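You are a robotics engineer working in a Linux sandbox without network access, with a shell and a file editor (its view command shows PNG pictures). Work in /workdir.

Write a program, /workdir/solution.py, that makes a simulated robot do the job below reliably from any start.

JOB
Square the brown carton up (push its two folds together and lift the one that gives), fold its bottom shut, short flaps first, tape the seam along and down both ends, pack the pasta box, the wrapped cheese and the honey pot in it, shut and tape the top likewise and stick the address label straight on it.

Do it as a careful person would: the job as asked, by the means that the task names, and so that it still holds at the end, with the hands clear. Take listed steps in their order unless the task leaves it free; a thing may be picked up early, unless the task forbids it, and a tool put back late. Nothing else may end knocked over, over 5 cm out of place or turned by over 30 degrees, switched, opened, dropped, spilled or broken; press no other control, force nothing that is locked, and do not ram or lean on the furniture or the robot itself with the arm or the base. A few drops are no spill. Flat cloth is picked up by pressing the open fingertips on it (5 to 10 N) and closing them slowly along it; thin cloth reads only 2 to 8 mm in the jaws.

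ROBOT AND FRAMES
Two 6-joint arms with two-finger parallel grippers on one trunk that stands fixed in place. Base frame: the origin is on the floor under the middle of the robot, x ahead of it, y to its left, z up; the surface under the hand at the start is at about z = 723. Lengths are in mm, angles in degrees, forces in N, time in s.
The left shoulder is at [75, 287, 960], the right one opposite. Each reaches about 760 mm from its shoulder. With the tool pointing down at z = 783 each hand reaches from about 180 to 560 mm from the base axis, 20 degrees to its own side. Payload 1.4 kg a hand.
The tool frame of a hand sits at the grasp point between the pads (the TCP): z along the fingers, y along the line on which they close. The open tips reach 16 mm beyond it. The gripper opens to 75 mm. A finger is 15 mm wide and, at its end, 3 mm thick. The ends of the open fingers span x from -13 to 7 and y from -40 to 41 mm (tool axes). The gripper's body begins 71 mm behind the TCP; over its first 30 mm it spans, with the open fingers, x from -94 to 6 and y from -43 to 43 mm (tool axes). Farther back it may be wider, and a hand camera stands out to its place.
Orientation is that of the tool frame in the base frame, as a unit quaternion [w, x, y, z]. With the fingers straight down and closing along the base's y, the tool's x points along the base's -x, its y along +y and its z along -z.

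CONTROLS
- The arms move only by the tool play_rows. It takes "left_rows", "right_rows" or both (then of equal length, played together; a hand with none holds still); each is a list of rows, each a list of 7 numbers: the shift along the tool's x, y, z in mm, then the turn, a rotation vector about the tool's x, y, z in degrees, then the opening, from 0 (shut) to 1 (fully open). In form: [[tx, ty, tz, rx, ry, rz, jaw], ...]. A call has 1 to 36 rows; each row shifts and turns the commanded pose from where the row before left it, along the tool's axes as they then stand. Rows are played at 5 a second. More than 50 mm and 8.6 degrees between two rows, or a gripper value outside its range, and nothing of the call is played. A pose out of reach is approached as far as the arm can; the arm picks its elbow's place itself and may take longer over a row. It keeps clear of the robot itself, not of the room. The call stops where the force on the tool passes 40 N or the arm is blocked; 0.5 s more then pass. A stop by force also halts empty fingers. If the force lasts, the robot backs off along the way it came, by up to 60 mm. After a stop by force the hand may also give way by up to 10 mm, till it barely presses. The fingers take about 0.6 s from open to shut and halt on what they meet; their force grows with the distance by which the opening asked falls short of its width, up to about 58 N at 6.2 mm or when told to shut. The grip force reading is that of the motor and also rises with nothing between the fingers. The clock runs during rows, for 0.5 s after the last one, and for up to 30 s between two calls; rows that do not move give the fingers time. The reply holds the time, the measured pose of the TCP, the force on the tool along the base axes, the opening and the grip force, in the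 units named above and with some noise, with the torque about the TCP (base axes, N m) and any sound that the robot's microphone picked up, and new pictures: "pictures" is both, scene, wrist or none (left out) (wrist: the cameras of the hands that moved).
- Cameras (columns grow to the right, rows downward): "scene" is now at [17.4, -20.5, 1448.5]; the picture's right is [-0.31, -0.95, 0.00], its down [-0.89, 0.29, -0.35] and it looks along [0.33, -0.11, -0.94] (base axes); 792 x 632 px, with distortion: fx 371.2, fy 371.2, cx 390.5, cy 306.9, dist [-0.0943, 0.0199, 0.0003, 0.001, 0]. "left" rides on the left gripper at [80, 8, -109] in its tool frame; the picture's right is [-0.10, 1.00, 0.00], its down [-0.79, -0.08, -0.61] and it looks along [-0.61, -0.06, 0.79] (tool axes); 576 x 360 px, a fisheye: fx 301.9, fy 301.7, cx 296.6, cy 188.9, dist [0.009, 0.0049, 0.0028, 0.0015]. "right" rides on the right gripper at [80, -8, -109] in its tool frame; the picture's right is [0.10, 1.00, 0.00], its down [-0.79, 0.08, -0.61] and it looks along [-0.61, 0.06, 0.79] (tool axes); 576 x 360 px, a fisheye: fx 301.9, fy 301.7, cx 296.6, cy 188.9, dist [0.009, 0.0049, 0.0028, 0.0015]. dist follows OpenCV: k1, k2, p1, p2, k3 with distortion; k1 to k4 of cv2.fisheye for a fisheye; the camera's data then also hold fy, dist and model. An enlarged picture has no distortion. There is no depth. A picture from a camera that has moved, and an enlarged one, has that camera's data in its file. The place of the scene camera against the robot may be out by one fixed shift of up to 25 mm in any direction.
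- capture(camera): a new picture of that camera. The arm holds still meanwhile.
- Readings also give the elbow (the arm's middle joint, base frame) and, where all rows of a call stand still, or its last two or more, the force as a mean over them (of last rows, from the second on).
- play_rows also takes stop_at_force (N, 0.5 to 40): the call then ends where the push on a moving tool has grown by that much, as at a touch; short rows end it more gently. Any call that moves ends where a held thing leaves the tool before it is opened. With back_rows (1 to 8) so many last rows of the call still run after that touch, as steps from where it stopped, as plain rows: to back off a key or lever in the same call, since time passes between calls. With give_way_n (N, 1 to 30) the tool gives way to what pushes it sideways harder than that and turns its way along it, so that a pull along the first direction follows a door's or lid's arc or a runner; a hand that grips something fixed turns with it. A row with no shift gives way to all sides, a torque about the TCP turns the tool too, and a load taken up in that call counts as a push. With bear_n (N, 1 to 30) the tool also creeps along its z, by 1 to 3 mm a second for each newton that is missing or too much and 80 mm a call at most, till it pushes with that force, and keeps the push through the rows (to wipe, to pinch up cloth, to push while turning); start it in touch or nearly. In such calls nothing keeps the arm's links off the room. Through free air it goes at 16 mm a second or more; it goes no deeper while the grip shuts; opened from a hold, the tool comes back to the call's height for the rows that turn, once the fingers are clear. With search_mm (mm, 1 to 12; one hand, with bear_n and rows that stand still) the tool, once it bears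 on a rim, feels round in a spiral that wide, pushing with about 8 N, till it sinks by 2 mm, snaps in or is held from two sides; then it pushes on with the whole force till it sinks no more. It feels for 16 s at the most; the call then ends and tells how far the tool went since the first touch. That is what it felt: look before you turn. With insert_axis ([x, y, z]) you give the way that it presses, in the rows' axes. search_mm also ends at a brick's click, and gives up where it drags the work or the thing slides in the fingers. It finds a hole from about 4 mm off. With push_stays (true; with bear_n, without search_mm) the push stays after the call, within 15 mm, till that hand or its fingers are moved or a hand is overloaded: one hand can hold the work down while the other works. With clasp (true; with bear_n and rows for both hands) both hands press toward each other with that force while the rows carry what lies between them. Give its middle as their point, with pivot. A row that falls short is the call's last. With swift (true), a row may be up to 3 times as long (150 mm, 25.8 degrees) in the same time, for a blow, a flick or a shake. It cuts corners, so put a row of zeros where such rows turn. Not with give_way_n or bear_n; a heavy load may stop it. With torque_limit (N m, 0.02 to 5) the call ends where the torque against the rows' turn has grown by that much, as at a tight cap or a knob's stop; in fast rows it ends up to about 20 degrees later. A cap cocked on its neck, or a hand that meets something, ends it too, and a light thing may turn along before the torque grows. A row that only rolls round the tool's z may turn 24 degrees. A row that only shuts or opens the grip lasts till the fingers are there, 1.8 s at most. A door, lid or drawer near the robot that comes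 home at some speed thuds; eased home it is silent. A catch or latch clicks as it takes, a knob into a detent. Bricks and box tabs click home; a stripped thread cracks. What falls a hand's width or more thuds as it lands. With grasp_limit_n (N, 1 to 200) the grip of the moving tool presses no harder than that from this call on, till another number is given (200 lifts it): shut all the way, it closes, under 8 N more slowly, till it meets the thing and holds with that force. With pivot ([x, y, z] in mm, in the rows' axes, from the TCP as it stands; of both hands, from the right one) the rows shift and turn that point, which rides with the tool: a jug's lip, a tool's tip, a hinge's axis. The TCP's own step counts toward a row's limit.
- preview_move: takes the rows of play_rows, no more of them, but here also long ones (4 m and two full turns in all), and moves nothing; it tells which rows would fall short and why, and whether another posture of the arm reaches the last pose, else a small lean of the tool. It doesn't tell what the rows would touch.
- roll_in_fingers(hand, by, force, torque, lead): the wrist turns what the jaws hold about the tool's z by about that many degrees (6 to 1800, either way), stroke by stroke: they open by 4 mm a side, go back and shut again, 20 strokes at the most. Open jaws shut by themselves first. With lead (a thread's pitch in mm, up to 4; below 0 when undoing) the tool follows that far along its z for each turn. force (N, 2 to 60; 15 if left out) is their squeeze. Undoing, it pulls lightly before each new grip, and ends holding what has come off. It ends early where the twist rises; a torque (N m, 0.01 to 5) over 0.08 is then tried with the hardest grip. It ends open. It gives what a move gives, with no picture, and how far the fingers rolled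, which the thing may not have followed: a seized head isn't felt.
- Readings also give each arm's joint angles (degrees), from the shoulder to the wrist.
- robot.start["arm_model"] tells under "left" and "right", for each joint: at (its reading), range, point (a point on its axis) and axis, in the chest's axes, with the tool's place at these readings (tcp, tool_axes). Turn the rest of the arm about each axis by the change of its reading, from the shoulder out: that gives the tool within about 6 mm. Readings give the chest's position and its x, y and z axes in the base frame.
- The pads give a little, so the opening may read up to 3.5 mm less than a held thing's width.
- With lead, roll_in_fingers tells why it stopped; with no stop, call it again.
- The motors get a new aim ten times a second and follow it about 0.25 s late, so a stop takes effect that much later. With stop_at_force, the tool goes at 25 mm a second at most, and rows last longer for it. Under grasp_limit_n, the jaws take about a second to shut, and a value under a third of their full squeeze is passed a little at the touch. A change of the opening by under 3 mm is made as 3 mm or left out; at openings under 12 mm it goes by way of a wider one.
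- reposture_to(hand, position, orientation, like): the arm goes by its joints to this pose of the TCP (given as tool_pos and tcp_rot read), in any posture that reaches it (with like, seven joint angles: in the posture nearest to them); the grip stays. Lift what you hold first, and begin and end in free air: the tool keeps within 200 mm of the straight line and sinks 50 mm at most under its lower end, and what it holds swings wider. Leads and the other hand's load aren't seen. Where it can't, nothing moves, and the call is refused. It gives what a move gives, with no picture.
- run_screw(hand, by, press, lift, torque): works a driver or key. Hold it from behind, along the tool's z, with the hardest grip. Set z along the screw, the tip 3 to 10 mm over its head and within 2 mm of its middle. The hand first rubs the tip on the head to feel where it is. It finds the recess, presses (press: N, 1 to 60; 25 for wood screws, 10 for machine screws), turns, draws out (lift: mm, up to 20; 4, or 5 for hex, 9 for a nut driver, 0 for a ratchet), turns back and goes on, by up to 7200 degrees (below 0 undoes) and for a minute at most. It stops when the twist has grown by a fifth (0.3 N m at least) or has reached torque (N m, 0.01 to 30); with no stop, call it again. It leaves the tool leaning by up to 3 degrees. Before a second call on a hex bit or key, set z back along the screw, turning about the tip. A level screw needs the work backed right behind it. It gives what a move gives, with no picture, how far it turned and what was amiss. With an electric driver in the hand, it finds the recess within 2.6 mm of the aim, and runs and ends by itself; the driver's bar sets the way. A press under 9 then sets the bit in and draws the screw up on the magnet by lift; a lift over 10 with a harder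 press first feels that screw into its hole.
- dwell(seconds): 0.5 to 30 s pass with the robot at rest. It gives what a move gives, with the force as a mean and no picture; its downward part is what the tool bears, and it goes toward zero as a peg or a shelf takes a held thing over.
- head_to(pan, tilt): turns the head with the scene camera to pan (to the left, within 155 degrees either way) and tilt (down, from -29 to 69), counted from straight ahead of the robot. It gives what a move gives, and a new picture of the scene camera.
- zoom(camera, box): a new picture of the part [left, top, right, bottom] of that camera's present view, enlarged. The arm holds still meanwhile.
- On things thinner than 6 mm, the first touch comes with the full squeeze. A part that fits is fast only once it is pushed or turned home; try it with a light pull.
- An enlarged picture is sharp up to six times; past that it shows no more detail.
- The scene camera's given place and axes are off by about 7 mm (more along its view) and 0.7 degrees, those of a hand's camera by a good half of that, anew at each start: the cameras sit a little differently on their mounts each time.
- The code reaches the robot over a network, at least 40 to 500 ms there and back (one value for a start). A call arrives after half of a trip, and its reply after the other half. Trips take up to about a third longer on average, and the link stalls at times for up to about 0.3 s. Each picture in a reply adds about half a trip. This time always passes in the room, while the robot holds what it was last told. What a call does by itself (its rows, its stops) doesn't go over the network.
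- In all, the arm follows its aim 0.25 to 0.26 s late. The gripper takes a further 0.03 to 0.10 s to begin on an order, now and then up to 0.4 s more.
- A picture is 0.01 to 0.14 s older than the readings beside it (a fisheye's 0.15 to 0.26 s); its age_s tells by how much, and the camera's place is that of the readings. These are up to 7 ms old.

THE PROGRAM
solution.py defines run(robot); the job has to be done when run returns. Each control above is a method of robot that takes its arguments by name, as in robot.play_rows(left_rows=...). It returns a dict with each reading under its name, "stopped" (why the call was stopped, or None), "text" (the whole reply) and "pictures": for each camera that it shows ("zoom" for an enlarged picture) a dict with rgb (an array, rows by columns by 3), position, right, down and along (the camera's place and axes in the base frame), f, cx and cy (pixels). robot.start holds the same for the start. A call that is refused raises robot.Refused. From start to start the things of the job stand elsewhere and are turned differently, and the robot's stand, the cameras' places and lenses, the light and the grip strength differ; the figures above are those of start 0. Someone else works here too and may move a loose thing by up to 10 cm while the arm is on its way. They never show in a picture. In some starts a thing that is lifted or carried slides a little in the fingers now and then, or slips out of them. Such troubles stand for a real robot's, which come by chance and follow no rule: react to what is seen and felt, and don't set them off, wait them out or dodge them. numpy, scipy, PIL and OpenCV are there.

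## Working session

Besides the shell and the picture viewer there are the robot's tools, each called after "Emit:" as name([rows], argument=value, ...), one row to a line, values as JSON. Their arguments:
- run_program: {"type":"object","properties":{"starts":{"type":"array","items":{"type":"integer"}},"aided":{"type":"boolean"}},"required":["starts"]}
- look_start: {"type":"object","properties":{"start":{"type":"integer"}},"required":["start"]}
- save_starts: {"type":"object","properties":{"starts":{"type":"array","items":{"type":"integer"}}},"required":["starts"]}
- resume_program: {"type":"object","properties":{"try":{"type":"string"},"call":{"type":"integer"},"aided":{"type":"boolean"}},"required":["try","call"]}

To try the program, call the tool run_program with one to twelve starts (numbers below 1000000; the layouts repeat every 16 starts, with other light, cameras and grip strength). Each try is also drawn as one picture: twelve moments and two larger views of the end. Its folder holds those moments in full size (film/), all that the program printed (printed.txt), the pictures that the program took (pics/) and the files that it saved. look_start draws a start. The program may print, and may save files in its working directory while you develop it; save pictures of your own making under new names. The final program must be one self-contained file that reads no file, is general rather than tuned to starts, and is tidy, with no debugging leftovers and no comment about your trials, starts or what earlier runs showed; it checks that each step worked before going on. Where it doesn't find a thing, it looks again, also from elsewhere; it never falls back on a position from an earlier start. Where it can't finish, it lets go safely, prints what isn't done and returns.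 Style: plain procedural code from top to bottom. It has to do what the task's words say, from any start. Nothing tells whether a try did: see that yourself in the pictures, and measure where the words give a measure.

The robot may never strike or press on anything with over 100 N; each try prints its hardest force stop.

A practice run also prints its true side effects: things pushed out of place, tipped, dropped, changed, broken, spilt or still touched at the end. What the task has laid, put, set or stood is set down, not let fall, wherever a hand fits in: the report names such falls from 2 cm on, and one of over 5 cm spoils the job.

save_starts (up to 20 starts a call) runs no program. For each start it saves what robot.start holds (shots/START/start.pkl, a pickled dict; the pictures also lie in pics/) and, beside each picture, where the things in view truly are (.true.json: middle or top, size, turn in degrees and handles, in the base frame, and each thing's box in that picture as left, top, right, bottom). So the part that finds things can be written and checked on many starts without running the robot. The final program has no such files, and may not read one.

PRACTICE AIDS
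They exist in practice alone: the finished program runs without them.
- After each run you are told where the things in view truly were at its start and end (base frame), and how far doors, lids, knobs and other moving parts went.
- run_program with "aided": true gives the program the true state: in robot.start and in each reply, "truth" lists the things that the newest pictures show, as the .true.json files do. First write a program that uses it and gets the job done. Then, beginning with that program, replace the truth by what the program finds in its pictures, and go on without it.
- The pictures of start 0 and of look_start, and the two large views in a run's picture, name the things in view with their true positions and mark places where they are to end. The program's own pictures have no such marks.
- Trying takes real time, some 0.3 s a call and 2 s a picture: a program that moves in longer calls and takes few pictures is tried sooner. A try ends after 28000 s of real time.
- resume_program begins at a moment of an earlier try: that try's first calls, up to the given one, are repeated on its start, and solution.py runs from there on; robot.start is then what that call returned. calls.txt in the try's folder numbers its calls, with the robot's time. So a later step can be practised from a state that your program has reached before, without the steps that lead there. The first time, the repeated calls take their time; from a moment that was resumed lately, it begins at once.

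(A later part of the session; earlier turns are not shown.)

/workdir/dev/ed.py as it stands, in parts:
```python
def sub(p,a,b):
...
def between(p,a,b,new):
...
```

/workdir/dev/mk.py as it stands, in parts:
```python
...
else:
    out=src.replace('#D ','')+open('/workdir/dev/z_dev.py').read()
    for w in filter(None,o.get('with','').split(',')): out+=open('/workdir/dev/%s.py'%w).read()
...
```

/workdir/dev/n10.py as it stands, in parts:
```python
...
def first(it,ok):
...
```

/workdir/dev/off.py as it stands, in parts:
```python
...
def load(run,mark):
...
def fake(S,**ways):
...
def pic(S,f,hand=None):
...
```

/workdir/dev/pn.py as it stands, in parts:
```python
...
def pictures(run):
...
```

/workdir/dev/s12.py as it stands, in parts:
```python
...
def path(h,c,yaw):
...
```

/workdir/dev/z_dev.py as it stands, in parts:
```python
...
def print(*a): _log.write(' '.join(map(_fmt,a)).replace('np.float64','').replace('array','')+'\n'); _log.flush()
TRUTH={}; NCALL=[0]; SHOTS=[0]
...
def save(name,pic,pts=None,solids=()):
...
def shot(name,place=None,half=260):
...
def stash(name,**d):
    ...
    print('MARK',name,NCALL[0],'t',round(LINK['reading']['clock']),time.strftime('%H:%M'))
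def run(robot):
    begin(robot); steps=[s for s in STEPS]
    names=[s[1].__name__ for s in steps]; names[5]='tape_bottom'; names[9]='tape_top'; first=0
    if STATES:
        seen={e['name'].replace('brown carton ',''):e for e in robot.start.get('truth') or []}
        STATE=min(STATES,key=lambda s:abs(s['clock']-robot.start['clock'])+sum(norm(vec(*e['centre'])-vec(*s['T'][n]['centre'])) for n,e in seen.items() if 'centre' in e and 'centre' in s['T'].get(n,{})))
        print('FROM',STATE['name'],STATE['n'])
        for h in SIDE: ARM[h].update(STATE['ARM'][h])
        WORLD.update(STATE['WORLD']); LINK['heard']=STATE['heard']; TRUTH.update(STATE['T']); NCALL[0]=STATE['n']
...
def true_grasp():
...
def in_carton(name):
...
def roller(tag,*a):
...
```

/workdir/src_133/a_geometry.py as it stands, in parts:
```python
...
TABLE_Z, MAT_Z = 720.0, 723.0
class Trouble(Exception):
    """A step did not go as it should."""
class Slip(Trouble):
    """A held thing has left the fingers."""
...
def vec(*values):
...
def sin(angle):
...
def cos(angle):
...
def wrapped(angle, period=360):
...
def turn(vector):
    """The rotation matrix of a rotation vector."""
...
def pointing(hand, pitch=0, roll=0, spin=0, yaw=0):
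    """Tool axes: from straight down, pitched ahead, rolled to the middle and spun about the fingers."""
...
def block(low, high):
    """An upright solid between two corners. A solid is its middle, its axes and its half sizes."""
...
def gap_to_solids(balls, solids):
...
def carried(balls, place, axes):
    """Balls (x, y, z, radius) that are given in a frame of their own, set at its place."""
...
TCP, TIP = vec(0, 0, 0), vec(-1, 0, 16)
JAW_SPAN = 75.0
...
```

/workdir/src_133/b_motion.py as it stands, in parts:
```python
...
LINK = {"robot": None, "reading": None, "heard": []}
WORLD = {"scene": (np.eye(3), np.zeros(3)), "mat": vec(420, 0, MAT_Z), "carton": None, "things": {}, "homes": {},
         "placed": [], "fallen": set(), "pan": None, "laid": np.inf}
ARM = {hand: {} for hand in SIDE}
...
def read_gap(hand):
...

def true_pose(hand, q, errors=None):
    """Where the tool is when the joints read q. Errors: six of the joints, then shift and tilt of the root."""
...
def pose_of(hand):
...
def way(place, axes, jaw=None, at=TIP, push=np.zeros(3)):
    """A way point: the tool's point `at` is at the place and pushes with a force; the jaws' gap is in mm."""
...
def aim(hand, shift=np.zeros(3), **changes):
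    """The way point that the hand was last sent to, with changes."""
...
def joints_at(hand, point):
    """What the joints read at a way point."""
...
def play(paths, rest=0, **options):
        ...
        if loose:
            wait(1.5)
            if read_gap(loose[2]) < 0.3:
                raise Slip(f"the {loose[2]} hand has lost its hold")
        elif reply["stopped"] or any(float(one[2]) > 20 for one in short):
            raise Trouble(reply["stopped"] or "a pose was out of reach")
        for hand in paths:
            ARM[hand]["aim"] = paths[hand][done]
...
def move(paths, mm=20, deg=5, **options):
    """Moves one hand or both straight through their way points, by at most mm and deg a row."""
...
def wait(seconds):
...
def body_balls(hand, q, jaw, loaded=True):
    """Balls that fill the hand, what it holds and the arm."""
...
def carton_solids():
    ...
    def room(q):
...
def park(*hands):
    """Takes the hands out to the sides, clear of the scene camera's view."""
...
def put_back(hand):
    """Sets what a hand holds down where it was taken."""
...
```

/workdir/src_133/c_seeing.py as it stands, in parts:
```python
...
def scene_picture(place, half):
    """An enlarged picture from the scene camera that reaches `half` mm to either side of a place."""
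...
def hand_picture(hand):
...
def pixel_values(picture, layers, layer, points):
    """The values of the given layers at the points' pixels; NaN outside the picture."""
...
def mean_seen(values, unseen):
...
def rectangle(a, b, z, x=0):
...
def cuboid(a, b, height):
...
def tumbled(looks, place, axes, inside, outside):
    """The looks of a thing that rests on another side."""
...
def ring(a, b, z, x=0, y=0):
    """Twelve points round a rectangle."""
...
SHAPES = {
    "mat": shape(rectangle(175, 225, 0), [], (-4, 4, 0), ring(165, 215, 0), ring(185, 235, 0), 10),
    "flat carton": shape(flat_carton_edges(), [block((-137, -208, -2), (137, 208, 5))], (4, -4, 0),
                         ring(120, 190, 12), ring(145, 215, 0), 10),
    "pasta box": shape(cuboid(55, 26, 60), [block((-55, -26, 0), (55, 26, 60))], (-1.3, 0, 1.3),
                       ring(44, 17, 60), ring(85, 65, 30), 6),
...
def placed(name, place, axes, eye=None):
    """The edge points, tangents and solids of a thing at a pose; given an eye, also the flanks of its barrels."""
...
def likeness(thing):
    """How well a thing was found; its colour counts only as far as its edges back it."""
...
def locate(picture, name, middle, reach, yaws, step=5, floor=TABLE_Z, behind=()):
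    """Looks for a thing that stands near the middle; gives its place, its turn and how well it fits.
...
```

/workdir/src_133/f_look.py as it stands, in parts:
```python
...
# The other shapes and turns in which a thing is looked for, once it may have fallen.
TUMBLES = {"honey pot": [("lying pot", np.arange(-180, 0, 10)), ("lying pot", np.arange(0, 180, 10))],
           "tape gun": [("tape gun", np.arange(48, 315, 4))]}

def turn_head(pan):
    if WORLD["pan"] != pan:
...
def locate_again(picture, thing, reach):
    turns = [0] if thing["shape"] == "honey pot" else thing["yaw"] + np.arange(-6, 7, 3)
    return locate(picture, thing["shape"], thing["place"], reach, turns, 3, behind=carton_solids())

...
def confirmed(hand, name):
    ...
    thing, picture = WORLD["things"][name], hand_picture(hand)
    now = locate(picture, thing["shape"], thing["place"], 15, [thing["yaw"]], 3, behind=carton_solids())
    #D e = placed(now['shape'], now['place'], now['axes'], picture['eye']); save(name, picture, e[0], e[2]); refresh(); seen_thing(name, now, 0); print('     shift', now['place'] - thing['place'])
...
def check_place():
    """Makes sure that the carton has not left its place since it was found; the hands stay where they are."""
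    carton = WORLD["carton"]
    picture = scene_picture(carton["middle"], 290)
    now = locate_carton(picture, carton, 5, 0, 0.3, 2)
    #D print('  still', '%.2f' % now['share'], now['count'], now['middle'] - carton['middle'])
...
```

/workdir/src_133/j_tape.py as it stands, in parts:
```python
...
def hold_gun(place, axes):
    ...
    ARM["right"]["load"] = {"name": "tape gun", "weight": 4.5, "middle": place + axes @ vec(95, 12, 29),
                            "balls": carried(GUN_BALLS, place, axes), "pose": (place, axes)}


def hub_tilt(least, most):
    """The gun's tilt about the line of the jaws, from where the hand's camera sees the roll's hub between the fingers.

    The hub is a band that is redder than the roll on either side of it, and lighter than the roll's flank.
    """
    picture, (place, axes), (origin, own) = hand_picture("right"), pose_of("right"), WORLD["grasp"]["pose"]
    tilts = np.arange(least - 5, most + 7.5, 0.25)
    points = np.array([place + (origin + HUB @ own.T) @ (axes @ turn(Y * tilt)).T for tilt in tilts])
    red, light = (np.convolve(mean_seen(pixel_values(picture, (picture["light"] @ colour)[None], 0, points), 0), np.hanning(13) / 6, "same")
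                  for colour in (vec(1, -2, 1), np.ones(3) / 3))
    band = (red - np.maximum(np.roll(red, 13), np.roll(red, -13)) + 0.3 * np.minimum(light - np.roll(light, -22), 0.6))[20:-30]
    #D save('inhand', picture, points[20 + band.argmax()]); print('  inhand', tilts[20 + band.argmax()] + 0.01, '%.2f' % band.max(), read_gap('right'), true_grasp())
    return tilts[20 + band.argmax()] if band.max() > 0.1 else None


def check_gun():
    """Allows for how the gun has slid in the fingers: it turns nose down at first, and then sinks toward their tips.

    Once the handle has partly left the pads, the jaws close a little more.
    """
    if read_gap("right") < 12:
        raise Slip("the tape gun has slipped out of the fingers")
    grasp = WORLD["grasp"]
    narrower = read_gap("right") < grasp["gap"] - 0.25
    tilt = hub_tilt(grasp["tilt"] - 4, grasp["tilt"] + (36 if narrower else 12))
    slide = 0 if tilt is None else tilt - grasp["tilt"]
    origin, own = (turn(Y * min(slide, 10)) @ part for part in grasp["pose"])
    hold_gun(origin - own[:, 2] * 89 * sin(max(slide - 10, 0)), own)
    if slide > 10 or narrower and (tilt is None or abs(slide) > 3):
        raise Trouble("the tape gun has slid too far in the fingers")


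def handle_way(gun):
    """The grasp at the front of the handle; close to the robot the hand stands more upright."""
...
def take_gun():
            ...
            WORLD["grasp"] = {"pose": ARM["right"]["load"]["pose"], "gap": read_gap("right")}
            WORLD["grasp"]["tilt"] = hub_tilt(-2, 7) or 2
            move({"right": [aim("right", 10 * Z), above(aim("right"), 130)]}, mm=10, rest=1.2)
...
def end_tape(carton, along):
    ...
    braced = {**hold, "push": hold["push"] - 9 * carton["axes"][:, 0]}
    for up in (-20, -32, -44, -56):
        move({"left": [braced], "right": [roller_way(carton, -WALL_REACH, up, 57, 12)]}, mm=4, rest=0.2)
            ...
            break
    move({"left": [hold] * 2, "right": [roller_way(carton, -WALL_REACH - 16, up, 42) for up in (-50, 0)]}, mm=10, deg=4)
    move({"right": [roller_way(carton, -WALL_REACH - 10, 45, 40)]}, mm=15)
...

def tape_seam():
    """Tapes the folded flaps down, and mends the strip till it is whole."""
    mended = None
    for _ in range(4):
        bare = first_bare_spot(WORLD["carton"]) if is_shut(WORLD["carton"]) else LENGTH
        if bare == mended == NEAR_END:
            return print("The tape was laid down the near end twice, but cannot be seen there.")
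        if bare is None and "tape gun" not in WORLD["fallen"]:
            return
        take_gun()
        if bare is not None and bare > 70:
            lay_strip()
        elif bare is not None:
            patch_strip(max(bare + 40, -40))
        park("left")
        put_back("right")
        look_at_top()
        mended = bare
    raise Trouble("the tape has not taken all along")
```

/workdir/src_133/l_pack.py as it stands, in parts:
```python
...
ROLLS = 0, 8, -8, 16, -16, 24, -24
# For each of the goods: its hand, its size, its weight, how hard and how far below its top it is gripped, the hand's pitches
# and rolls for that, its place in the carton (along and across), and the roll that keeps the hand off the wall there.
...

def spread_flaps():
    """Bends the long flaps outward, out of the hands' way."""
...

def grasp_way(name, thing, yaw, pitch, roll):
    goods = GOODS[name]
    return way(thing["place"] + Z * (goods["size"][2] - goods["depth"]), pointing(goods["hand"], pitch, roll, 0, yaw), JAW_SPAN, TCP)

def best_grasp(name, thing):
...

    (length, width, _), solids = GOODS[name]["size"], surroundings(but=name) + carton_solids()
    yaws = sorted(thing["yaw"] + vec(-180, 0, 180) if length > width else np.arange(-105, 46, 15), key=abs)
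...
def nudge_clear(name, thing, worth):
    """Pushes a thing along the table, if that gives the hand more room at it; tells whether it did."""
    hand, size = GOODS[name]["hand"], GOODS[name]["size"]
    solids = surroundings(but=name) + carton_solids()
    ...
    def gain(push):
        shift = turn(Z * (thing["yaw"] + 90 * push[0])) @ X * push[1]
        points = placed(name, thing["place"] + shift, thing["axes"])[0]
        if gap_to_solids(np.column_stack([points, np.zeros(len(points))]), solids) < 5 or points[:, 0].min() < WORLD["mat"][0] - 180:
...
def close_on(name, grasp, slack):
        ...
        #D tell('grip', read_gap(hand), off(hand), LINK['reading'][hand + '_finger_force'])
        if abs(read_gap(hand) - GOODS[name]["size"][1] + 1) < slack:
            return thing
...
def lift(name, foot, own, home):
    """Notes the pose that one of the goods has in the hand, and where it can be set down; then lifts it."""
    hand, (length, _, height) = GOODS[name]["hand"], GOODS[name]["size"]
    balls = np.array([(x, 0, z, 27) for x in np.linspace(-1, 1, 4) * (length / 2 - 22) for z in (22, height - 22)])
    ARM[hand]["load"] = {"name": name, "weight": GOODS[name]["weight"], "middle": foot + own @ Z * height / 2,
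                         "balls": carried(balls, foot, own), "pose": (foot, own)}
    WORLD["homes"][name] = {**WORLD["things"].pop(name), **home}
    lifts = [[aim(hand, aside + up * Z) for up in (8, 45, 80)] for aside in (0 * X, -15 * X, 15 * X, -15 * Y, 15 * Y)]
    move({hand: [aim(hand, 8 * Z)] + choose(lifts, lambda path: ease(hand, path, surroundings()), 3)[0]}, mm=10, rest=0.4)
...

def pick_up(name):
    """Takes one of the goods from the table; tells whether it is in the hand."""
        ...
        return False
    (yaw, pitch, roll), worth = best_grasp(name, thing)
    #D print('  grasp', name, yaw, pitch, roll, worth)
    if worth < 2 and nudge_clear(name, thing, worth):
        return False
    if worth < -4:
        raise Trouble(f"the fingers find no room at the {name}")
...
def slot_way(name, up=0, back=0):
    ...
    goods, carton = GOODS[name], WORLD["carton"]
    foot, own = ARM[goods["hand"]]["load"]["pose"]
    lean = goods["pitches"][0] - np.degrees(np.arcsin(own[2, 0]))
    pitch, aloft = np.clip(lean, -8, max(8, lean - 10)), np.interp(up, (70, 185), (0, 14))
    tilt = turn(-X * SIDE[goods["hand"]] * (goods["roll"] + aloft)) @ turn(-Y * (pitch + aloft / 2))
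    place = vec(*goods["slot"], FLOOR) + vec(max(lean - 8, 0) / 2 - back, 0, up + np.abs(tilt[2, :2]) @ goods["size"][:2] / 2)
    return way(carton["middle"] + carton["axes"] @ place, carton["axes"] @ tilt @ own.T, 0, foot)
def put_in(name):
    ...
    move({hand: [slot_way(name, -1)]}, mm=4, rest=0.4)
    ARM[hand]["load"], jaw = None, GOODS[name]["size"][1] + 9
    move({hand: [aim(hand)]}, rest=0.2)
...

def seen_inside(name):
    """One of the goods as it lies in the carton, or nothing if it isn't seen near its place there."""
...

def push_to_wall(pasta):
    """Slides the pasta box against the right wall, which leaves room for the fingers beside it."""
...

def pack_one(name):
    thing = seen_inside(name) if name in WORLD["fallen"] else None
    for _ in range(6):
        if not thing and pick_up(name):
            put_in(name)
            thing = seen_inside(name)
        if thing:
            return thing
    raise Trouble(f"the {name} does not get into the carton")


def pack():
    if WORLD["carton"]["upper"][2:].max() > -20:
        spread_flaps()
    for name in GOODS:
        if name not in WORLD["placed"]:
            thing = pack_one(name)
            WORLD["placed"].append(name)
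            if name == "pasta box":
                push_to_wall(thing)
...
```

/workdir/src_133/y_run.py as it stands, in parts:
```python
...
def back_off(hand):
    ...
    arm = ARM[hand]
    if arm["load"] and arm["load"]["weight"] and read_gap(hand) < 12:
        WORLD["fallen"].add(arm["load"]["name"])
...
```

```bash
cd /workdir; sed -n 216,323p src/c_seeing.py; cat dev/ed.py; cat src/m_top.py
```

```text
def post(x, y, low, high, radius):
    """Solids that together come close to an upright cylinder."""
    return [(vec(x, y, (low + high) / 2), turn(Z * a), vec(0.96 * radius, 0.28 * radius, (high - low) / 2)) for a in range(0, 180, 30)]


def cuboid(a, b, height):
    return rectangle(a, b, 0) + rectangle(a, b, height) + [((x, y, 0), (x, y, height)) for x in (-a, a) for y in (-b, b)]


def shape(edges, solids, colour, inside, outside, spacing=9, barrels=()):
    """A thing's looks. The points inside have more of the colour than those outside; a barrel is two ends and a radius."""
    return {"edges": lines(edges, spacing), "solids": solids, "colour": vec(*colour),
            "inside": np.array(inside, float), "outside": np.array(outside, float), "barrels": barrels}


def tumbled(looks, place, axes, inside, outside):
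    """The looks of a thing that rests on another side."""
    return {"edges": (place + looks["edges"][0] @ axes.T, looks["edges"][1] @ axes.T), "colour": looks["colour"],
            "solids": [(place + axes @ middle, axes @ own, half) for middle, own, half in looks["solids"]],
            "barrels": [(place + axes @ a, place + axes @ b, radius) for a, b, radius in looks["barrels"]],
            "inside": np.array(inside, float), "outside": np.array(outside, float)}


def ring(a, b, z, x=0, y=0):
    """Twelve points round a rectangle."""
    return [(x + a * i, y + b * j, z) for i in (-1, -0.33, 0.33, 1) for j in (-1, -0.33, 0.33, 1) if max(abs(i), abs(j)) == 1]


def flat_carton_edges():
    edges = [((-50, -202, 10), (50, -202, 10)), ((-50, 202, 5), (50, 202, 5))]
    for s in (-1, 1):
        edges += [((s * 133.3, -197, 13), (s * 133.3, 37, 13)), ((s * 129.3, 44, 12), (s * 129.3, 198, 7.5)),
                  ((s * 53, -198, 13), (s * 130, -198, 13)), ((s * 50, 199, 7), (s * 126, 199, 7)),
                  ((s * 55, 37, 13), (s * 130, 37, 13)), ((s * 52, 43, 12), (s * 126, 43, 12))]
    return edges


ROLL, ROLLER, ROLLER_RADIUS = vec(129, 27, 29), vec(235, -34, 29), 12.0
SHAPES = {
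    "mat": shape(rectangle(175, 225, 0), [], (-4, 4, 0), ring(165, 215, 0), ring(185, 235, 0), 10),
    "flat carton": shape(flat_carton_edges(), [block((-137, -208, -2), (137, 208, 5))], (4, -4, 0),
                         ring(120, 190, 12), ring(145, 215, 0), 10),
    "pasta box": shape(cuboid(55, 26, 60), [block((-55, -26, 0), (55, 26, 60))], (-1.3, 0, 1.3),
                       ring(44, 17, 60), ring(85, 65, 30), 6),
    "wrapped cheese": shape(rectangle(33, 18, 40) + rectangle(48.5, 23.5, 38.5), [block((-47, -22, 0), (47, 22, 38))],
                            (1.7, -1.7, 0), ring(24, 13, 40), ring(42, 21.5, 40), 6),
    "honey pot": shape(circle(0, 0, 63, 25) + circle(0, 0, 52, 25) + circle(0, 0, 4, 26) + circle(0, 0, 0, 21), post(0, 0, 2, 63, 25),
                       (1, 1, -2), ring(13, 13, 63)[::2] + ring(13, 13, 25)[::2], ring(55, 55, 30), 6, [(4 * Z, 48 * Z, 26)]),
    "tape gun": shape(circle(*ROLL[:2], 56, 37.5) + circle(*ROLL[:2], 56, 54) + circle(*ROLL[:2], 59, 14.5, 10)
                      + circle(*ROLLER[:2], 56, ROLLER_RADIUS, 10)
                      + [((-58, y, z), (60, y, z)) for y, z in ((-10, 43), (9.3, 15))],
                      [block((-61, -9, 16), (65, 9, 42)), block((200, -44, 3), (246, -5, 54))] + post(*ROLL[:2], 0, 55, 54),
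                      (2.5, -2.5, 0), ring(19, 19, 55, *ROLL[:2])[::2] + ring(50, 4, 44)[::2],
                      ring(50, 50, 55, *ROLL[:2])[::2] + ring(70, 45, 29)[::2]),
    "label": shape(rectangle(57, 38, 75) + rectangle(59, 60, 74, 26)[:3],
                   [block((-33, -60, 0), (85, 60, 73)), block((-57, -38, 72), (-30, 38, 74))],
                   (0.4, 0.4, 0.4), ring(36, 34, 75, 17), ring(45, 50, 75, 27), 7),
    "stuck label": shape(rectangle(57, 38, 0), [], (0, 0, 1.8), ring(52, 34, 0), ring(66, 43, 0), 6),
}
SHAPES["lying pot"] = tumbled(SHAPES["honey pot"], vec(-31.5, 0, 26), turn(Y * 90), ring(22, 14, 26), ring(62, 50, 26))


def placed(name, place, axes, eye=None):
    """The edge points, tangents and solids of a thing at a pose; given an eye, also the flanks of its barrels."""
    points, tangents = SHAPES[name]["edges"]
    for a, b, radius in SHAPES[name]["barrels"] if eye is not None else ():
        aside = radius * unit(np.cross(b - a, (eye - place) @ axes - a))
        flanks = lines([(a + aside, b + aside), (a - aside, b - aside)], 6)
        points, tangents = np.vstack([points, flanks[0]]), np.vstack([tangents, flanks[1]])
    solids = [(place + axes @ middle, axes @ own, half) for middle, own, half in SHAPES[name]["solids"]]
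    return place + points @ axes.T, tangents @ axes.T, solids


def painted(name, place, axes):
    return SHAPES[name]["colour"], *(place + SHAPES[name][part] @ axes.T for part in ("inside", "outside"))


def likeness(thing):
    """How well a thing was found; its colour counts only as far as its edges back it."""
    edges = thing["share"] * min(1, thing["count"] / 30)
    return edges + min(0.5 * thing["colour"], edges)


def locate(picture, name, middle, reach, yaws, step=5, floor=TABLE_Z, behind=()):
    """Looks for a thing that stands near the middle; gives its place, its turn and how well it fits.

    A hand's camera is close enough for its error in height to show, so the height gets some slack there.
    """
    def pose(x, y, yaw, rise=0):
        return vec(x, y, floor + rise), turn(Z * yaw)

    def edges(*values):
        return placed(name, *pose(*values), picture["eye"])

    def model(values):
        points, tangents, solids = edges(*values)
        return points, tangents, solids + list(behind)

    found, spread = [], vec(step, step, 4 if len(yaws) > 1 else 0.5, 2 if "hand" in picture else 0.01)
    for spot in search(picture, edges, middle, reach, yaws, step, lambda *values: painted(name, *pose(*values))):
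        result = fit(picture, model, vec(*spot, 0), spread, 40)
        place, axes = pose(*result["values"][:3])
        found.append({"shape": name, "place": place, "axes": axes, "yaw": result["values"][2], "solids": placed(name, place, axes)[2],
                      "share": result["share"], "count": result["count"],
                      "colour": float(colour_contrast(picture, *painted(name, *pose(*result["values"]))))})
    return max(found, key=likeness)
def sub(p,a,b):
    p='/workdir/src/'+p+'.py'*(not p.endswith('.py')) if not p.startswith('/') else p; s=open(p).read(); assert s.count(a)>=1,(p,a[:60]); open(p,'w').write(s.replace(a,b))
def between(p,a,b,new):
    p='/workdir/src/'+p+'.py'*(not p.endswith('.py')) if not p.startswith('/') else p; s=open(p).read(); i=s.index(a); j=s.index(b,i) if b else len(s); open(p,'w').write(s[:i]+new+s[j:])
# ---------------------------------------------------------------- shutting the top

def fold_near_flap():
    """The near flap has room in front of the goods to be folded far in, so that it stays down."""
    def finger(hand, side, angle):
        radius = np.interp(angle, (-20, 25, 60, 120, 150), (64, 58, 60, 58, 54))
        axes = pointing(hand, np.interp(angle, (110, 155), (14, 8)), 8, 0, yaw_of(WORLD["carton"]))
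        return flap_way(WORLD["carton"], side, angle, radius, axes, np.interp(angle, (-10, 40), (0, 4)))

    for _ in range(3):
        before = WORLD["carton"]["upper"]
        crease({"right": NEAR}, finger, 158, 22)
        if look_at_carton({**WORLD["carton"], "upper": vec(before[FAR], 90, *before[2:])}, flaps=(5, 35, 6, 6))["upper"][NEAR] > 82:
            return
    raise Trouble("the near flap does not stay down")


def top_finger(hand, side, angle):
    if side != FAR:
        return long_finger(hand, side, angle)
    axes = pointing(hand, np.interp(angle, (-10, 90), (42, 18)), np.interp(angle, (20, 80), (22, 10)), 0, yaw_of(WORLD["carton"]))
    return flap_way(WORLD["carton"], side, angle, np.interp(angle, (-20, 40), (70, 58)), axes, np.interp(angle, (-10, 40), (0, 4)), -33)


def fold_top():
    """The goods keep the far flap from being folded far in, so one hand holds it down till a long flap lies on it."""
    if WORLD["carton"]["upper"][NEAR] < 82:
        fold_near_flap()
    for _ in range(3):
        reach_flaps({"right": FAR, "left": LEFT}, top_finger)
        fold_flaps({"right": FAR}, top_finger, 96)
        wait(8)
        fold_flaps({"left": LEFT}, top_finger, 90)
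        move({"right": [aim("right", 25 * Z, push=0 * Z), shifted(top_finger("right", FAR, 30), 60 * Z - 50 * X, push=0 * Z)]}, mm=15)
        crease({"right": RIGHT}, top_finger, 90, 18)
        leave_flaps({"left": LEFT}, top_finger)
        if look_at_carton({**WORLD["carton"], "upper": vec(88, 92, 52, 52)}, flaps=(8, 3, 22, 22))["upper"][2:].min() > 42:
            return
    raise Trouble("the top flaps do not fold")
```

```bash
cd /workdir; python3 - <<'E'
exec(open('dev/ed.py').read())
between('j_tape','def hub_tilt','def handle_way','''def hub_tilt(least, most):
    """The gun's tilt about the line of the jaws, and how clearly it is seen.

    The hand's camera sees the rim of the roll's hub between the fingers: there red gives way to yellow, and soon after to a dark flank.
    """
    picture, (place, axes), (origin, own) = hand_picture("right"), pose_of("right"), WORLD["grasp"]["pose"]
    tilts = np.arange(least - 5, most + 7.5, 0.25)
    points = np.array([place + (origin + HUB @ own.T) @ (axes @ turn(Y * tilt)).T for tilt in tilts])
    red, light = (np.convolve(mean_seen(pixel_values(picture, (picture["light"] @ colour)[None], 0, points), 0), np.hanning(9) / 4, "same")
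                  for colour in (vec(1, -2, 1), np.ones(3) / 3))
    rim = (np.roll(red, 6) - np.roll(red, -6) + 0.3 * np.minimum(np.roll(light, 6) - np.roll(light, -16), 0.6))[20:-30]
    #D save('inhand', picture, points[20 + rim.argmax()]); print('  inhand', tilts[20 + rim.argmax()] + 0.01, '%.2f' % rim.max(), read_gap('right'), true_grasp())
    return tilts[20 + rim.argmax()], rim.max()


def check_gun():
    """Allows for how the gun has slid in the fingers: it turns nose down at first, and then sinks toward their tips.

    Once the handle has partly left the pads, the jaws close a little more.
    """
    if read_gap("right") < 12:
        raise Slip("the tape gun has slipped out of the fingers")
    grasp = WORLD["grasp"]
    narrower = read_gap("right") < grasp["gap"] - 0.25
    tilt, clearness = hub_tilt(grasp["tilt"] - 4, grasp["tilt"] + (36 if narrower else 12))
    slide = np.interp(tilt - grasp["tilt"], (-5, 0, 8, 36), (-6, 0, 10, 36)) if clearness > 0.18 else 0
    origin, own = (turn(Y * min(slide, 10)) @ part for part in grasp["pose"])
    hold_gun(origin - own[:, 2] * 89 * sin(max(slide - 10, 0)), own)
    if slide > 10 or narrower and (clearness <= 0.18 or abs(slide) > 3):
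        raise Trouble("the tape gun has slid too far in the fingers")


''')
sub('j_tape','hub_tilt(-2, 7) or 2','hub_tilt(0, 16)[0]')
sub('j_tape','tilt, clearness = hub','tilt, clear = hub'); sub('j_tape','if clearness > 0.18','if clear > 0.18'); sub('j_tape','(clearness <= 0.18','(clear <= 0.18')
between('j_tape','    for up in (-20, -32, -44, -56):','    move({"left": [hold] * 2, "right": [roller_way(carton, -WALL_REACH - 16','''    for up, lean in ((-20, 57), (-32, 57), (-44, 57), (-56, 57), (-58, 44), (-58, 38), (-58, 32), (-58, 26)):
        move({"left": [braced], "right": [roller_way(carton, -WALL_REACH, up, lean, 12 if lean > 50 else 10)]}, mm=4, deg=2, rest=0.4)
        #D roller('wall', up, lean)
        if heard("snap") > cuts:
            break
''')
between('j_tape','def tape_seam',None,'''def tape_seam():
    """Tapes the folded flaps down, and mends the strip till it is whole. The job can go on without the piece down the near end."""
    mended = []
    for _ in range(5):
        bare = first_bare_spot(WORLD["carton"]) if is_shut(WORLD["carton"]) else LENGTH
        if bare is None and "tape gun" not in WORLD["fallen"]:
            return
        if [bare] * 2 == mended[-2:] == [NEAR_END] * 2:
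            return WORLD["undone"].append("taping down the near end of its " + ("top" if WORLD["placed"] else "bottom"))
        take_gun()
        if bare is not None and bare > 70:
            lay_strip()
        elif bare is not None:
            patch_strip(max(bare + 40, -40))
        park("left")
        put_back("right")
        look_at_top()
        mended.append(bare)
    raise Trouble("the tape has not taken all along")
''')
sub('b_motion','"pan": None, "laid": np.inf}','"pan": None, "laid": np.inf, "undone": []}')
between('y_run','def run(robot)',None,'''def run(robot):
    begin(robot)
    for number, (what, step) in enumerate(STEPS):
        if not carry_out(what, step):
            WORLD["undone"] += [what for what, _ in STEPS[number:]]
            break
    print(f"Not done: {', '.join(WORLD['undone'])}." if WORLD["undone"] else "The carton is packed, taped and labelled.")
''')
E
python3 dev/mk.py; cat > /tmp/t4.py <<'E'
import sys; sys.path.insert(0,'/workdir/dev')
from off import *
from pn import pictures
mount=pickle.load(open(glob.glob('/workdir/runs/136_start224/d*liftedhon.pkl')[0],'rb'))['picture']['mount']
S=load('136_start224','tape_bottom')
def measure(f,lo,hi):
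    d=json.load(open(f[:-4]+'.json')); A=np.column_stack([d['right'],d['down'],d['along']]); R=A@mount[1].T; p=np.array(d['position'])-R@mount[0]
    fake(S,left=S.ARM['left']['aim'],right=S.ARM['right']['aim'])
    S.LINK['reading'].update(right_tool_pos=list(p),right_tcp_rot=list(np.roll(Rotation.from_matrix(R).as_quat(),1)),right_finger_gap=22)
    picture,im=pic(S,f,'right'); S.hand_picture=lambda h:picture; return S.hub_tilt(lo,hi)
P=pictures('134_start224')[0]
for g in ((200,202,212,251),(297,299,304,316),(528,530,539,568),(606,608,613,625)):
    t,s=measure(P[g[0]],0,16); print(t,'%.2f'%s,*['| %.1f %.2f'%((lambda a,b:(a-t,b))(*measure(P[n],t-4,t+12))) for n in g[1:]])
E
python3 /tmp/t4.py
```

```text
12.75 0.60 | 0.0 0.49 | -0.2 0.59 | -0.5 0.72
13.5 0.61 | 0.0 0.50 | -0.2 0.71 | 0.0 0.75
13.25 0.61 | 0.0 0.48 | -0.8 0.37 | 0.0 0.68
10.75 0.60 | 0.0 0.48 | -0.5 0.38 | -0.8 0.51
```

```bash
cd /workdir; sed -i 's/hub_tilt(0, 16)\[0\]/hub_tilt(0, 17)[0]/' src/j_tape.py; cat > /tmp/t5.py <<'E'
import sys; sys.path.insert(0,'/workdir/dev')
from off import *
seen={}
for f in sorted(glob.glob('/workdir/runs/1*/mark_turn_over.pkl'),reverse=True):
    run=f.split('/')[3]; k=int(run.split('start')[1])%16
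    seen.setdefault(k,run)
for k,run in sorted(seen.items()):
    S=load(run,'turn_over'); c=S.WORLD['carton']; c['upper']=S.vec(-2,-2,-29,-30); name='pasta box'; t=S.WORLD['things'][name]; o=[]
    for d in (8,14,20):
        S.GOODS[name]['depth']=d; S.ARM['left']['load']=None
        (yaw,pitch,roll),w=S.best_grasp(name,t)
        own=S.pointing('left',pitch).T; S.ARM['left']['load']={'pose':(own@S.vec(0,0,d-60),own),'weight':2,'middle':S.vec(0,0,20),'balls':np.zeros((0,4))}
        sol=S.carton_solids(); g=min(S.gap_to_solids(S.body_balls('left',S.joints_at('left',S.slot_way(name,u)),61),sol) for u in (0,12,40,70))
        o.append(f'd{d}: y{yaw:.0f} p{pitch} r{roll} w{w:.1f} in{g:.0f}')
    print(k,run,t['place'][:2].round(),' | '.join(o))
E
python3 /tmp/t5.py
```

```text
0 136_start224 [342. 211.] d8: y-87 p12 r0 w6.7 in16 | d14: y-87 p12 r0 w6.5 in13 | d20: y-87 p12 r0 w5.1 in11
1 116_start113 [475. 380.] d8: y-25 p12 r0 w38.4 in16 | d14: y-25 p12 r0 w39.6 in13 | d20: y-25 p12 r0 w40.8 in11
2 116_start114 [483. 319.] d8: y15 p12 r0 w32.0 in16 | d14: y15 p12 r0 w30.8 in13 | d20: y15 p12 r0 w29.6 in11
3 122_start3 [575. 411.] d8: y105 p12 r8 w17.6 in16 | d14: y105 p12 r8 w18.9 in13 | d20: y105 p12 r8 w20.2 in11
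4 116_start116 [380. 260.] d8: y-83 p12 r0 w35.8 in16 | d14: y-83 p12 r0 w35.1 in13 | d20: y-83 p12 r0 w34.5 in11
5 116_start117 [386. 385.] d8: y-60 p12 r0 w27.6 in16 | d14: y-60 p12 r0 w26.9 in13 | d20: y-60 p12 r0 w25.8 in11
6 107_start54 [407. 376.] d8: y-72 p12 r0 w14.3 in16 | d14: y-72 p12 r0 w12.2 in13 | d20: y-72 p12 r0 w10.4 in11
7 122_start7 [398. 274.] d8: y16 p12 r0 w25.8 in16 | d14: y16 p12 r0 w25.2 in13 | d20: y16 p12 r0 w24.9 in11
8 116_start120 [401. 475.] d8: y-6 p12 r0 w42.3 in16 | d14: y-6 p12 r0 w41.7 in13 | d20: y-6 p12 r0 w40.8 in11
9 109_start73 [530. 460.] d8: y21 p12 r0 w9.7 in16 | d14: y21 p12 r0 w8.4 in13 | d20: y21 p12 r0 w6.1 in11
10 116_start122 [525. 394.] d8: y-48 p12 r0 w21.9 in16 | d14: y-48 p12 r0 w23.1 in13 | d20: y-48 p12 r0 w24.3 in11
11 116_start123 [382. 424.] d8: y-46 p12 r0 w15.8 in16 | d14: y-46 p12 r0 w13.8 in13 | d20: y-46 p12 r0 w12.2 in11
12 109_start76 [511. 424.] d8: y88 p12 r0 w23.8 in16 | d14: y88 p12 r0 w24.9 in13 | d20: y88 p12 r0 w26.1 in11
13 136_start205 [478. 286.] d8: y-93 p0 r-16 w1.3 in16 | d14: y-93 p18 r-24 w1.6 in14 | d20: y-93 p6 r-24 w2.6 in11
14 122_start14 [426. 335.] d8: y-20 p12 r0 w15.9 in16 | d14: y-20 p12 r0 w15.3 in13 | d20: y-20 p12 r0 w13.7 in11
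15 116_start127 [296. 334.] d8: y56 p12 r0 w22.9 in16 | d14: y56 p12 r0 w22.4 in13 | d20: y56 p12 r0 w22.1 in11
```

```bash
cd /workdir; grep -n '"load"\] *=\|\["load"\], ' src/*.py | cut -c1-170; python3 - <<'E'
exec(open('dev/ed.py').read())
# loss of a load
sub('b_motion','''def true_pose(hand''','''def has_lost_load(hand):
    return read_gap(hand) < (ARM[hand]["load"] or {}).get("least gap", -np.inf)


def true_pose(hand''')
sub('b_motion','''            wait(1.5)
            if read_gap(loose[2]) < 0.3:
                raise Slip(f"the {loose[2]} hand has lost its hold")
        elif reply["stopped"] or any(float(one[2]) > 20 for one in short):
''','''            wait(1.5)
        for hand in paths:
            if has_lost_load(hand) or loose and loose[2] == hand and read_gap(hand) < 0.3:
                raise Slip(f"the {hand} hand has lost its hold")
        if not loose and (reply["stopped"] or any(float(one[2]) > 20 for one in short)):
''')
sub('y_run','if arm["load"] and arm["load"]["weight"] and read_gap(hand) < 12:','if has_lost_load(hand):')
sub('j_tape','''"balls": carried(GUN_BALLS, place, axes), "pose": (place, axes)}''','''"balls": carried(GUN_BALLS, place, axes), "pose": (place, axes), "least gap": 12}''')
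sub('j_tape','''    if read_gap("right") < 12:
        raise Slip("the tape''','''    if has_lost_load("right"):
        raise Slip("the tape''')
# shapes
sub('c_seeing','''SHAPES["lying pot"] = ''','''SHAPES["tipped pasta box"] = tumbled(SHAPES["pasta box"], vec(0, 30, 26), turn(X * 90), ring(44, 21, 52), ring(85, 69, 26))
SHAPES["tipped cheese"] = shape(rectangle(48.5, 18.5, 48.5) + rectangle(48.5, 18.5, 1.5), [block((-47, -17, 0), (47, 17, 48))],
                                (0.4, 0.4, 0.8), ring(40, 12, 50), ring(75, 55, 25), 6)
SHAPES["lying pot"] = ''')
sub('f_look','''TUMBLES = {"honey pot"''','''TUMBLES = {"pasta box": [("tipped pasta box", np.arange(-90, 90, 6))], "wrapped cheese": [("tipped cheese", np.arange(-90, 90, 6))],
           "honey pot"''')
sub('f_look','''15, [thing["yaw"]], 3, behind=carton_solids())''','''15, [thing["yaw"]], 3, thing["place"][2], carton_solids())''')
# packing
between('l_pack','# For each of the goods','def spread_flaps','''SIZES = {"pasta box": vec(110, 52, 60), "wrapped cheese": vec(100, 50, 40), "honey pot": vec(52, 52, 63),
         "tipped pasta box": vec(110, 60, 52), "tipped cheese": vec(100, 40, 50), "lying pot": vec(52, 52, 63)}
# For each of the goods: its hand, its weight, how hard and how far below its top it is gripped, the hand's pitches and rolls
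# for that, its place in the carton (along and across), and the roll that keeps the hand off the wall there.
# The soft cheese bears only a light grip, and that holds only with the pads flat on it.
GOODS = {"pasta box": {"hand": "left", "weight": 2.0, "grip": 14, "depth": 16,
                       "pitches": (12, 18, 6, 0), "rolls": ROLLS, "slot": (24, -34), "roll": 12},
         "wrapped cheese": {"hand": "left", "weight": 1.5, "grip": 6, "depth": 7,
                            "pitches": (10, 5, 0, -5, -10, -15), "rolls": (0,), "slot": (-2, 20), "roll": 0},
         "honey pot": {"hand": "right", "weight": 1.5, "grip": 15, "depth": 16,
                       "pitches": (46, 40), "rolls": ROLLS, "slot": (92, 22), "roll": 0}}


''')
sub('l_pack','''    goods = GOODS[name]
    return way(thing["place"] + Z * (goods["size"][2] - goods["depth"]), pointing(goods["hand"], pitch, roll, 0, yaw), JAW_SPAN, TCP)''',
'''    up = SIZES[thing["shape"]][2] - GOODS[name]["depth"]
    return way(thing["place"] + up * Z, pointing(GOODS[name]["hand"], pitch, roll, 0, yaw), JAW_SPAN, TCP)''')
sub('l_pack','solids = GOODS[name]["size"], surroundings','solids = SIZES[thing["shape"]], surroundings')
sub('l_pack','hand, size = GOODS[name]["hand"], GOODS[name]["size"]','hand, size = GOODS[name]["hand"], SIZES[thing["shape"]]')
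sub('l_pack','points = placed(name, thing["place"] + shift','points = placed(thing["shape"], thing["place"] + shift')
sub('l_pack','if abs(read_gap(hand) - GOODS[name]["size"][1] + 1) < slack:','if abs(read_gap(hand) - SIZES[thing["shape"]][1] + 1) < slack:')
sub('l_pack','''    hand, (length, _, height) = GOODS[name]["hand"], GOODS[name]["size"]
''','''    hand, size = GOODS[name]["hand"], SIZES[WORLD["things"][name]["shape"]]
    length, width, height = size
''')
sub('l_pack','''"balls": carried(balls, foot, own), "pose": (foot, own)}''','''"balls": carried(balls, foot, own), "pose": (foot, own), "size": size, "least gap": width - 8}''')
sub('l_pack','''    foot, own = ARM[goods["hand"]]["load"]["pose"]
''','''    (foot, own), size = (ARM[goods["hand"]]["load"][key] for key in ("pose", "size"))
''')
sub('l_pack','@ goods["size"][:2] / 2)','@ size[:2] / 2)')
sub('l_pack','ARM[hand]["load"], jaw = None, GOODS[name]["size"][1] + 9','jaw, ARM[hand]["load"] = ARM[hand]["load"]["size"][1] + 9, None')
E
cat > /tmp/t6.py <<'E'
import sys; sys.path.insert(0,'/workdir/dev')
from off import *
S=load('136_start205','turn_over'); c=S.WORLD['carton']; c['upper']=S.vec(-2,-2,-29,-30); print(c['middle'],S.yaw_of(c))
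for name,shape in (('pasta box','pasta box'),('pasta box','tipped pasta box'),('wrapped cheese','wrapped cheese')):
  for yaw in (0,30,60,90,120,150):
    o=[]
    for al,ac in ((24,-50),(24,-34),(24,0),(24,20),(-30,0),(60,0),(24,50)):
        if abs(ac)+55*abs(S.sin(yaw))+26*abs(S.cos(yaw))>80: o.append('   -  '); continue
        t={'shape':shape,'place':c['middle']+c['axes']@S.vec(al,ac,S.FLOOR),'yaw':S.wrapped(S.yaw_of(c)+yaw,180)}
        (y,p,r),w=S.best_grasp(name,t); o.append('%3.0f/%-3d'%(w,r))
    print(shape[:12],yaw,*o)
E
python3 /tmp/t6.py
```

```text
src/b_motion.py:342:    ARM[hand]["load"], WORLD["things"][name] = None, home
src/j_tape.py:11:    ARM["right"]["load"] = {"name": "tape gun", "weight": 4.5, "middle": place + axes @ vec(95, 12, 29),
src/l_pack.py:117:    ARM[hand]["load"] = {"name": name, "weight": GOODS[name]["weight"], "middle": foot + own @ Z * height / 2,
src/l_pack.py:198:    ARM[hand]["load"], jaw = None, GOODS[name]["size"][1] + 9
src/n_label.py:42:            ARM["left"]["load"] = {"name": "label", "weight": 0, "middle": TIP, "balls": balls, "stance": choice}
src/n_label.py:60:    ARM["left"]["load"] = None
src/y_run.py:14:        arm["load"] = None
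[404.1  27.7 776. ] 15.442051311054447
pasta box 0  -4/0    -2/16    8/0     2/-8    0/0    -4/0    -4/0  
pasta box 30    -      -     5/0     1/-8    2/0    -0/0      -  
pasta box 60    -      -    -2/-8     -    -2/-8   -2/-8     -  
pasta box 90    -      -    -3/0     0/0    -3/0    -3/0      -  
pasta box 120    -      -    -5/8      -    -3/24   -6/0      -  
pasta box 150    -      -     5/0     3/-8    3/16   -5/0      -  
tipped pasta 0  -4/0    -2/16    8/0     3/-16   1/0    -4/0    -4/0  
tipped pasta 30    -      -     4/0     0/-8    2/0    -2/-8     -  
tipped pasta 60    -      -    -4/-8     -    -4/-8   -4/-8     -  
tipped pasta 90    -      -    -4/0    -2/0    -4/0    -4/0      -  
tipped pasta 120    -      -    -5/0      -    -4/16   -6/-8     -  
tipped pasta 150    -      -     3/0     2/-8    1/16   -5/0      -  
wrapped chee 0  -3/0    -7/0     8/0    -2/0     1/0    -6/0    -3/0  
wrapped chee 30    -      -    -2/0    -0/0    -3/0    -3/0      -  
wrapped chee 60    -      -    -4/0      -    -4/0    -5/0      -  
wrapped chee 90    -      -    -5/0    -1/0    -5/0    -5/0      -  
wrapped chee 120    -      -    -4/0      -    -4/0    -7/0      -  
wrapped chee 150    -      -    -2/0    -0/0    -5/0    -7/0      -  
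```

```bash
cd /workdir; python3 - <<'E'
exec(open('dev/ed.py').read())
between('c_seeing','SHAPES["tipped cheese"]','SHAPES["lying pot"]','''SHAPES["tipped cheese"] = shape(cuboid(48.5, 19, 48), [block((-48, -18, 0), (48, 18, 47))], (0, 0, 1.2),
                                ring(40, 12, 50), ring(78, 58, 25), 6)
SHAPES["overturned cheese"] = shape(cuboid(48.5, 24, 38), [block((-48, -23, 0), (48, 23, 37))], (0, 0, 1.2),
                                    ring(40, 17, 40), ring(78, 58, 20), 6)
''')
between('f_look','TUMBLES = ','def turn_head','''TUMBLES = {"pasta box": [("tipped pasta box", np.arange(-90, 90, 6))],
           "wrapped cheese": [("tipped cheese", np.arange(-90, 90, 6)), ("overturned cheese", np.arange(-90, 90, 6))],
           "honey pot": [("lying pot", np.arange(-180, 0, 10)), ("lying pot", np.arange(0, 180, 10))],
           "tape gun": [("tape gun", np.arange(48, 315, 4))]}


''')
sub('f_look','thing["place"], reach, turns, 3, behind=carton_solids())','thing["place"], reach, turns, 3, thing["place"][2], carton_solids())')
between('l_pack','SIZES = ','# For each of the goods','''SIZES = {"pasta box": vec(110, 52, 60), "tipped pasta box": vec(110, 60, 52),
         "wrapped cheese": vec(100, 50, 40), "tipped cheese": vec(100, 40, 50), "overturned cheese": vec(100, 50, 40),
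         "honey pot": vec(52, 52, 63), "lying pot": vec(52, 52, 63)}
''')
sub('l_pack','''    lifts = [[aim(hand, aside + up * Z) for up in (8, 45, 80)] for''','''    top = 170 if is_inside(WORLD["homes"][name]) else 80
    lifts = [[aim(hand, aside + up * Z) for up in (8, 45, top)] for''')
sub('l_pack','''def grasp_way(name''','''def is_inside(thing):
    return thing["place"][2] > MAT_Z and (np.abs(in_carton(thing)[:2]) < (LENGTH / 2, WIDTH / 2)).all()


def grasp_way(name''')
between('l_pack','def pick_up(name)','    (yaw, pitch, roll), worth','''def pick_up(name, thing):
    """Takes one of the goods from where it lies; tells whether it is in the hand."""
    hand = GOODS[name]["hand"]
    if thing["shape"] == "lying pot":
        raise_pot(name, thing)
        return False
''')
sub('l_pack','if worth < 2 and nudge_clear(name, thing, worth):','if worth < 2 and not is_inside(thing) and nudge_clear(name, thing, worth):')
sub('l_pack','    if worth < -4:','    if worth < (-8 if is_inside(thing) else -4):')
between('l_pack','def seen_inside','def push_to_wall','''def seen_inside(name, form):
    """One of the goods as it lies in the carton, or nothing if it isn't seen near its place there."""
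    carton = look_at_carton(flaps=(4, 4, 6, 6))
    slot = carton["middle"] + carton["axes"] @ vec(*GOODS[name]["slot"], FLOOR)
    yaws = yaw_of(carton) + np.arange(-18, 19, 6) if len(ZONES[name][2]) > 1 else [0]
    thing = locate(scene_picture(slot + 50 * Z, 140), form, slot, 36, yaws, 4, slot[2], carton_solids())
    #D print('  inside', name, in_carton(thing), thing['yaw'] - yaw_of(carton), '%.2f %.2f' % (thing['share'], thing['colour']), thing['count'], truly_in(name)); shot('in', slot, 170)
    return thing if likeness(thing) > 0.5 else None


def find_goods(name):
    """Finds one of the goods. Once it may have fallen, the carton's floor is searched first."""
    if name in WORLD["fallen"]:
        floor = look_at_carton(flaps=(6, 6, 12, 12))["middle"] + FLOOR * Z
        picture = scene_picture(floor + 50 * Z, 190)
        thing = max((locate(picture, form, floor, (100, 70), yaws, 4, floor[2], carton_solids())
                     for form, yaws in [(name, ZONES[name][2])] + TUMBLES[name]), key=likeness)
        #D stash('fallen' + name[:3], picture=picture, rgb=(np.exp(picture['light']) - 12).clip(0, 255).astype(np.uint8), carton=WORLD['carton']); e = placed(thing['shape'], thing['place'], thing['axes'], picture['eye']); save('floor', picture, e[0], e[2]); print('  floor', thing['shape'], in_carton(thing), thing['yaw'] - yaw_of(WORLD['carton']), '%.2f %.2f' % (thing['share'], thing['colour']), thing['count'], truly_in(name))
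        if likeness(thing) > 0.6 and thing["colour"] > 0.3 and is_inside(thing):
            WORLD["things"][name] = thing
            return thing
    return find_thing(name)


def lies_in_place(name, thing):
    along, across = in_carton(thing)[:2] - GOODS[name]["slot"]
    askew = abs(wrapped(thing["yaw"] - yaw_of(WORLD["carton"]), 180)) if len(ZONES[name][2]) > 1 else 0
    return is_inside(thing) and abs(along) < 30 and abs(across) < 36 and askew < 20


''')
between('l_pack','def pack_one','def pack()','''def pack_one(name):
    """Gets one of the goods to its place. What has fallen into the carton is taken up and set down anew, if the fingers have room."""
    for attempt in range(6):
        thing = find_goods(name)
        if thing["shape"] == "lying pot" and is_inside(thing):
            WORLD["undone"].append("standing the honey pot upright in it")
            return WORLD["things"].pop(name)
        if lies_in_place(name, thing) and (attempt or best_grasp(name, thing)[1] < -3):
            return WORLD["things"].pop(name)
        if pick_up(name, thing):
            put_in(name)
            thing = seen_inside(name, thing["shape"])
            if thing:
                return thing
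            WORLD["fallen"].add(name)
    raise Trouble(f"the {name} does not get into the carton")


''')
sub('l_pack','''def is_inside(thing)''','''def in_carton(thing):
    """Where a thing is from the carton's middle: along, across and up."""
    return (thing["place"] - WORLD["carton"]["middle"]) @ WORLD["carton"]["axes"]


def is_inside(thing)''')
sub('l_pack','''    carton = WORLD["carton"]
    along, across, _ = (pasta["place"] - carton["middle"]) @ carton["axes"]
''','''    carton, (along, across, _) = WORLD["carton"], in_carton(pasta)
''')
sub('l_pack','''    carton = WORLD["carton"]
    along, across, _ = (cheese["place"] - carton["middle"]) @ carton["axes"]
''','''    carton, (along, across, _) = WORLD["carton"], in_carton(cheese)
''')
import re,glob
for f in glob.glob('src/*.py')+['dev/z_dev.py']:
    s=open(f).read(); t=re.sub(r"in_carton\((name|'[a-z ]+')\)",r"truly_in(\1)",s)
    if t!=s: open(f,'w').write(t)
E
cat > dev/xd.py <<'E'

# forced drops
_play=play; CARRY={}; DICE=[]
def play(paths,rest=0,**o):
    for h,pts in list(paths.items()):
        L=ARM[h]['load']
        if L and L['name'] in GOODS and CARRY.get(L['name'],0)>=0:
            if not DICE: DICE.append(np.random.default_rng(int(abs(LINK['robot'].start['right_tool_pos'][0]*10))+SEED))
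            n=L['name']; k=CARRY.setdefault(n,int(DICE[0].integers(14,72)) if n in DROP else 10**6)
            if k<len(pts):
                pts=pts+pts[-1:]*max(0,k+14-len(pts)); pts=[{**p,'jaw':72} if k<=i<k+4 else p for i,p in enumerate(pts)][:k+4]; pts+=[{**pts[-1],'jaw':0}]*10
                q=joints_at(h,pts[k]); print('DROP',n,NCALL[0],true_pose(h,q)[0].round()); paths={h:pts}; CARRY[n]=-1
            else: CARRY[n]=k-len(pts)
    return _play(paths,rest,**o)
_carry_out=carry_out
def carry_out(what,step):
    if what!='pack': return _carry_out(what,step)
    for _ in range(3):
        if _carry_out(what,step): return True
        n=[n for n in GOODS if n not in WORLD['placed']][0]; print('GIVEN UP',n,truly_in(n)); WORLD['placed'].append(n)
    return len(WORLD['placed'])==3
_troubled=troubled
def troubled(step,e):
    _troubled(step,e)
    if step.__name__=='pack': print('   goods',*[f'{n[:3]} {truly_in(n)[1:]} z{TRUTH[n]["centre"][2]:.0f}' for n in GOODS if n in TRUTH and truly_in(n)!='?'])
_find_thing=find_thing
def find_thing(name):
    if name in WORLD['fallen'] and name in GOODS:
        park(); p=scene_picture(WORLD['mat']+ZONES[name][0]*0.7,480); stash('table'+name[:3],picture=p,rgb=(np.exp(p['light'])-12).clip(0,255).astype(np.uint8),carton=WORLD['carton']); save('table',p)
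    t=_find_thing(name)
    if name in WORLD['fallen']: print('   as',t['shape'])
    return t
SEED=0; DROP=list(GOODS)
E
python3 dev/mk.py with=xd last=fold_top; python3 dev/lint.py; grep -n 'truly_in' dev/z_dev.py | cut -c1-80
```

```text
unused ['SHOTS', '__doc__', 'far_end', 'run'] 2909 lines
79:def truly_in(name):
107:    if TRUTH: refresh(); e=TRUTH['address label']; e=truly_in('address label
113:    print('  held',tag,'#%d'%NCALL[0],'in hand',(R.T@(vec(*e['centre'])-p)).
```

```bash
cd /workdir; cp -r src src_138
```

```text
(no output)
```

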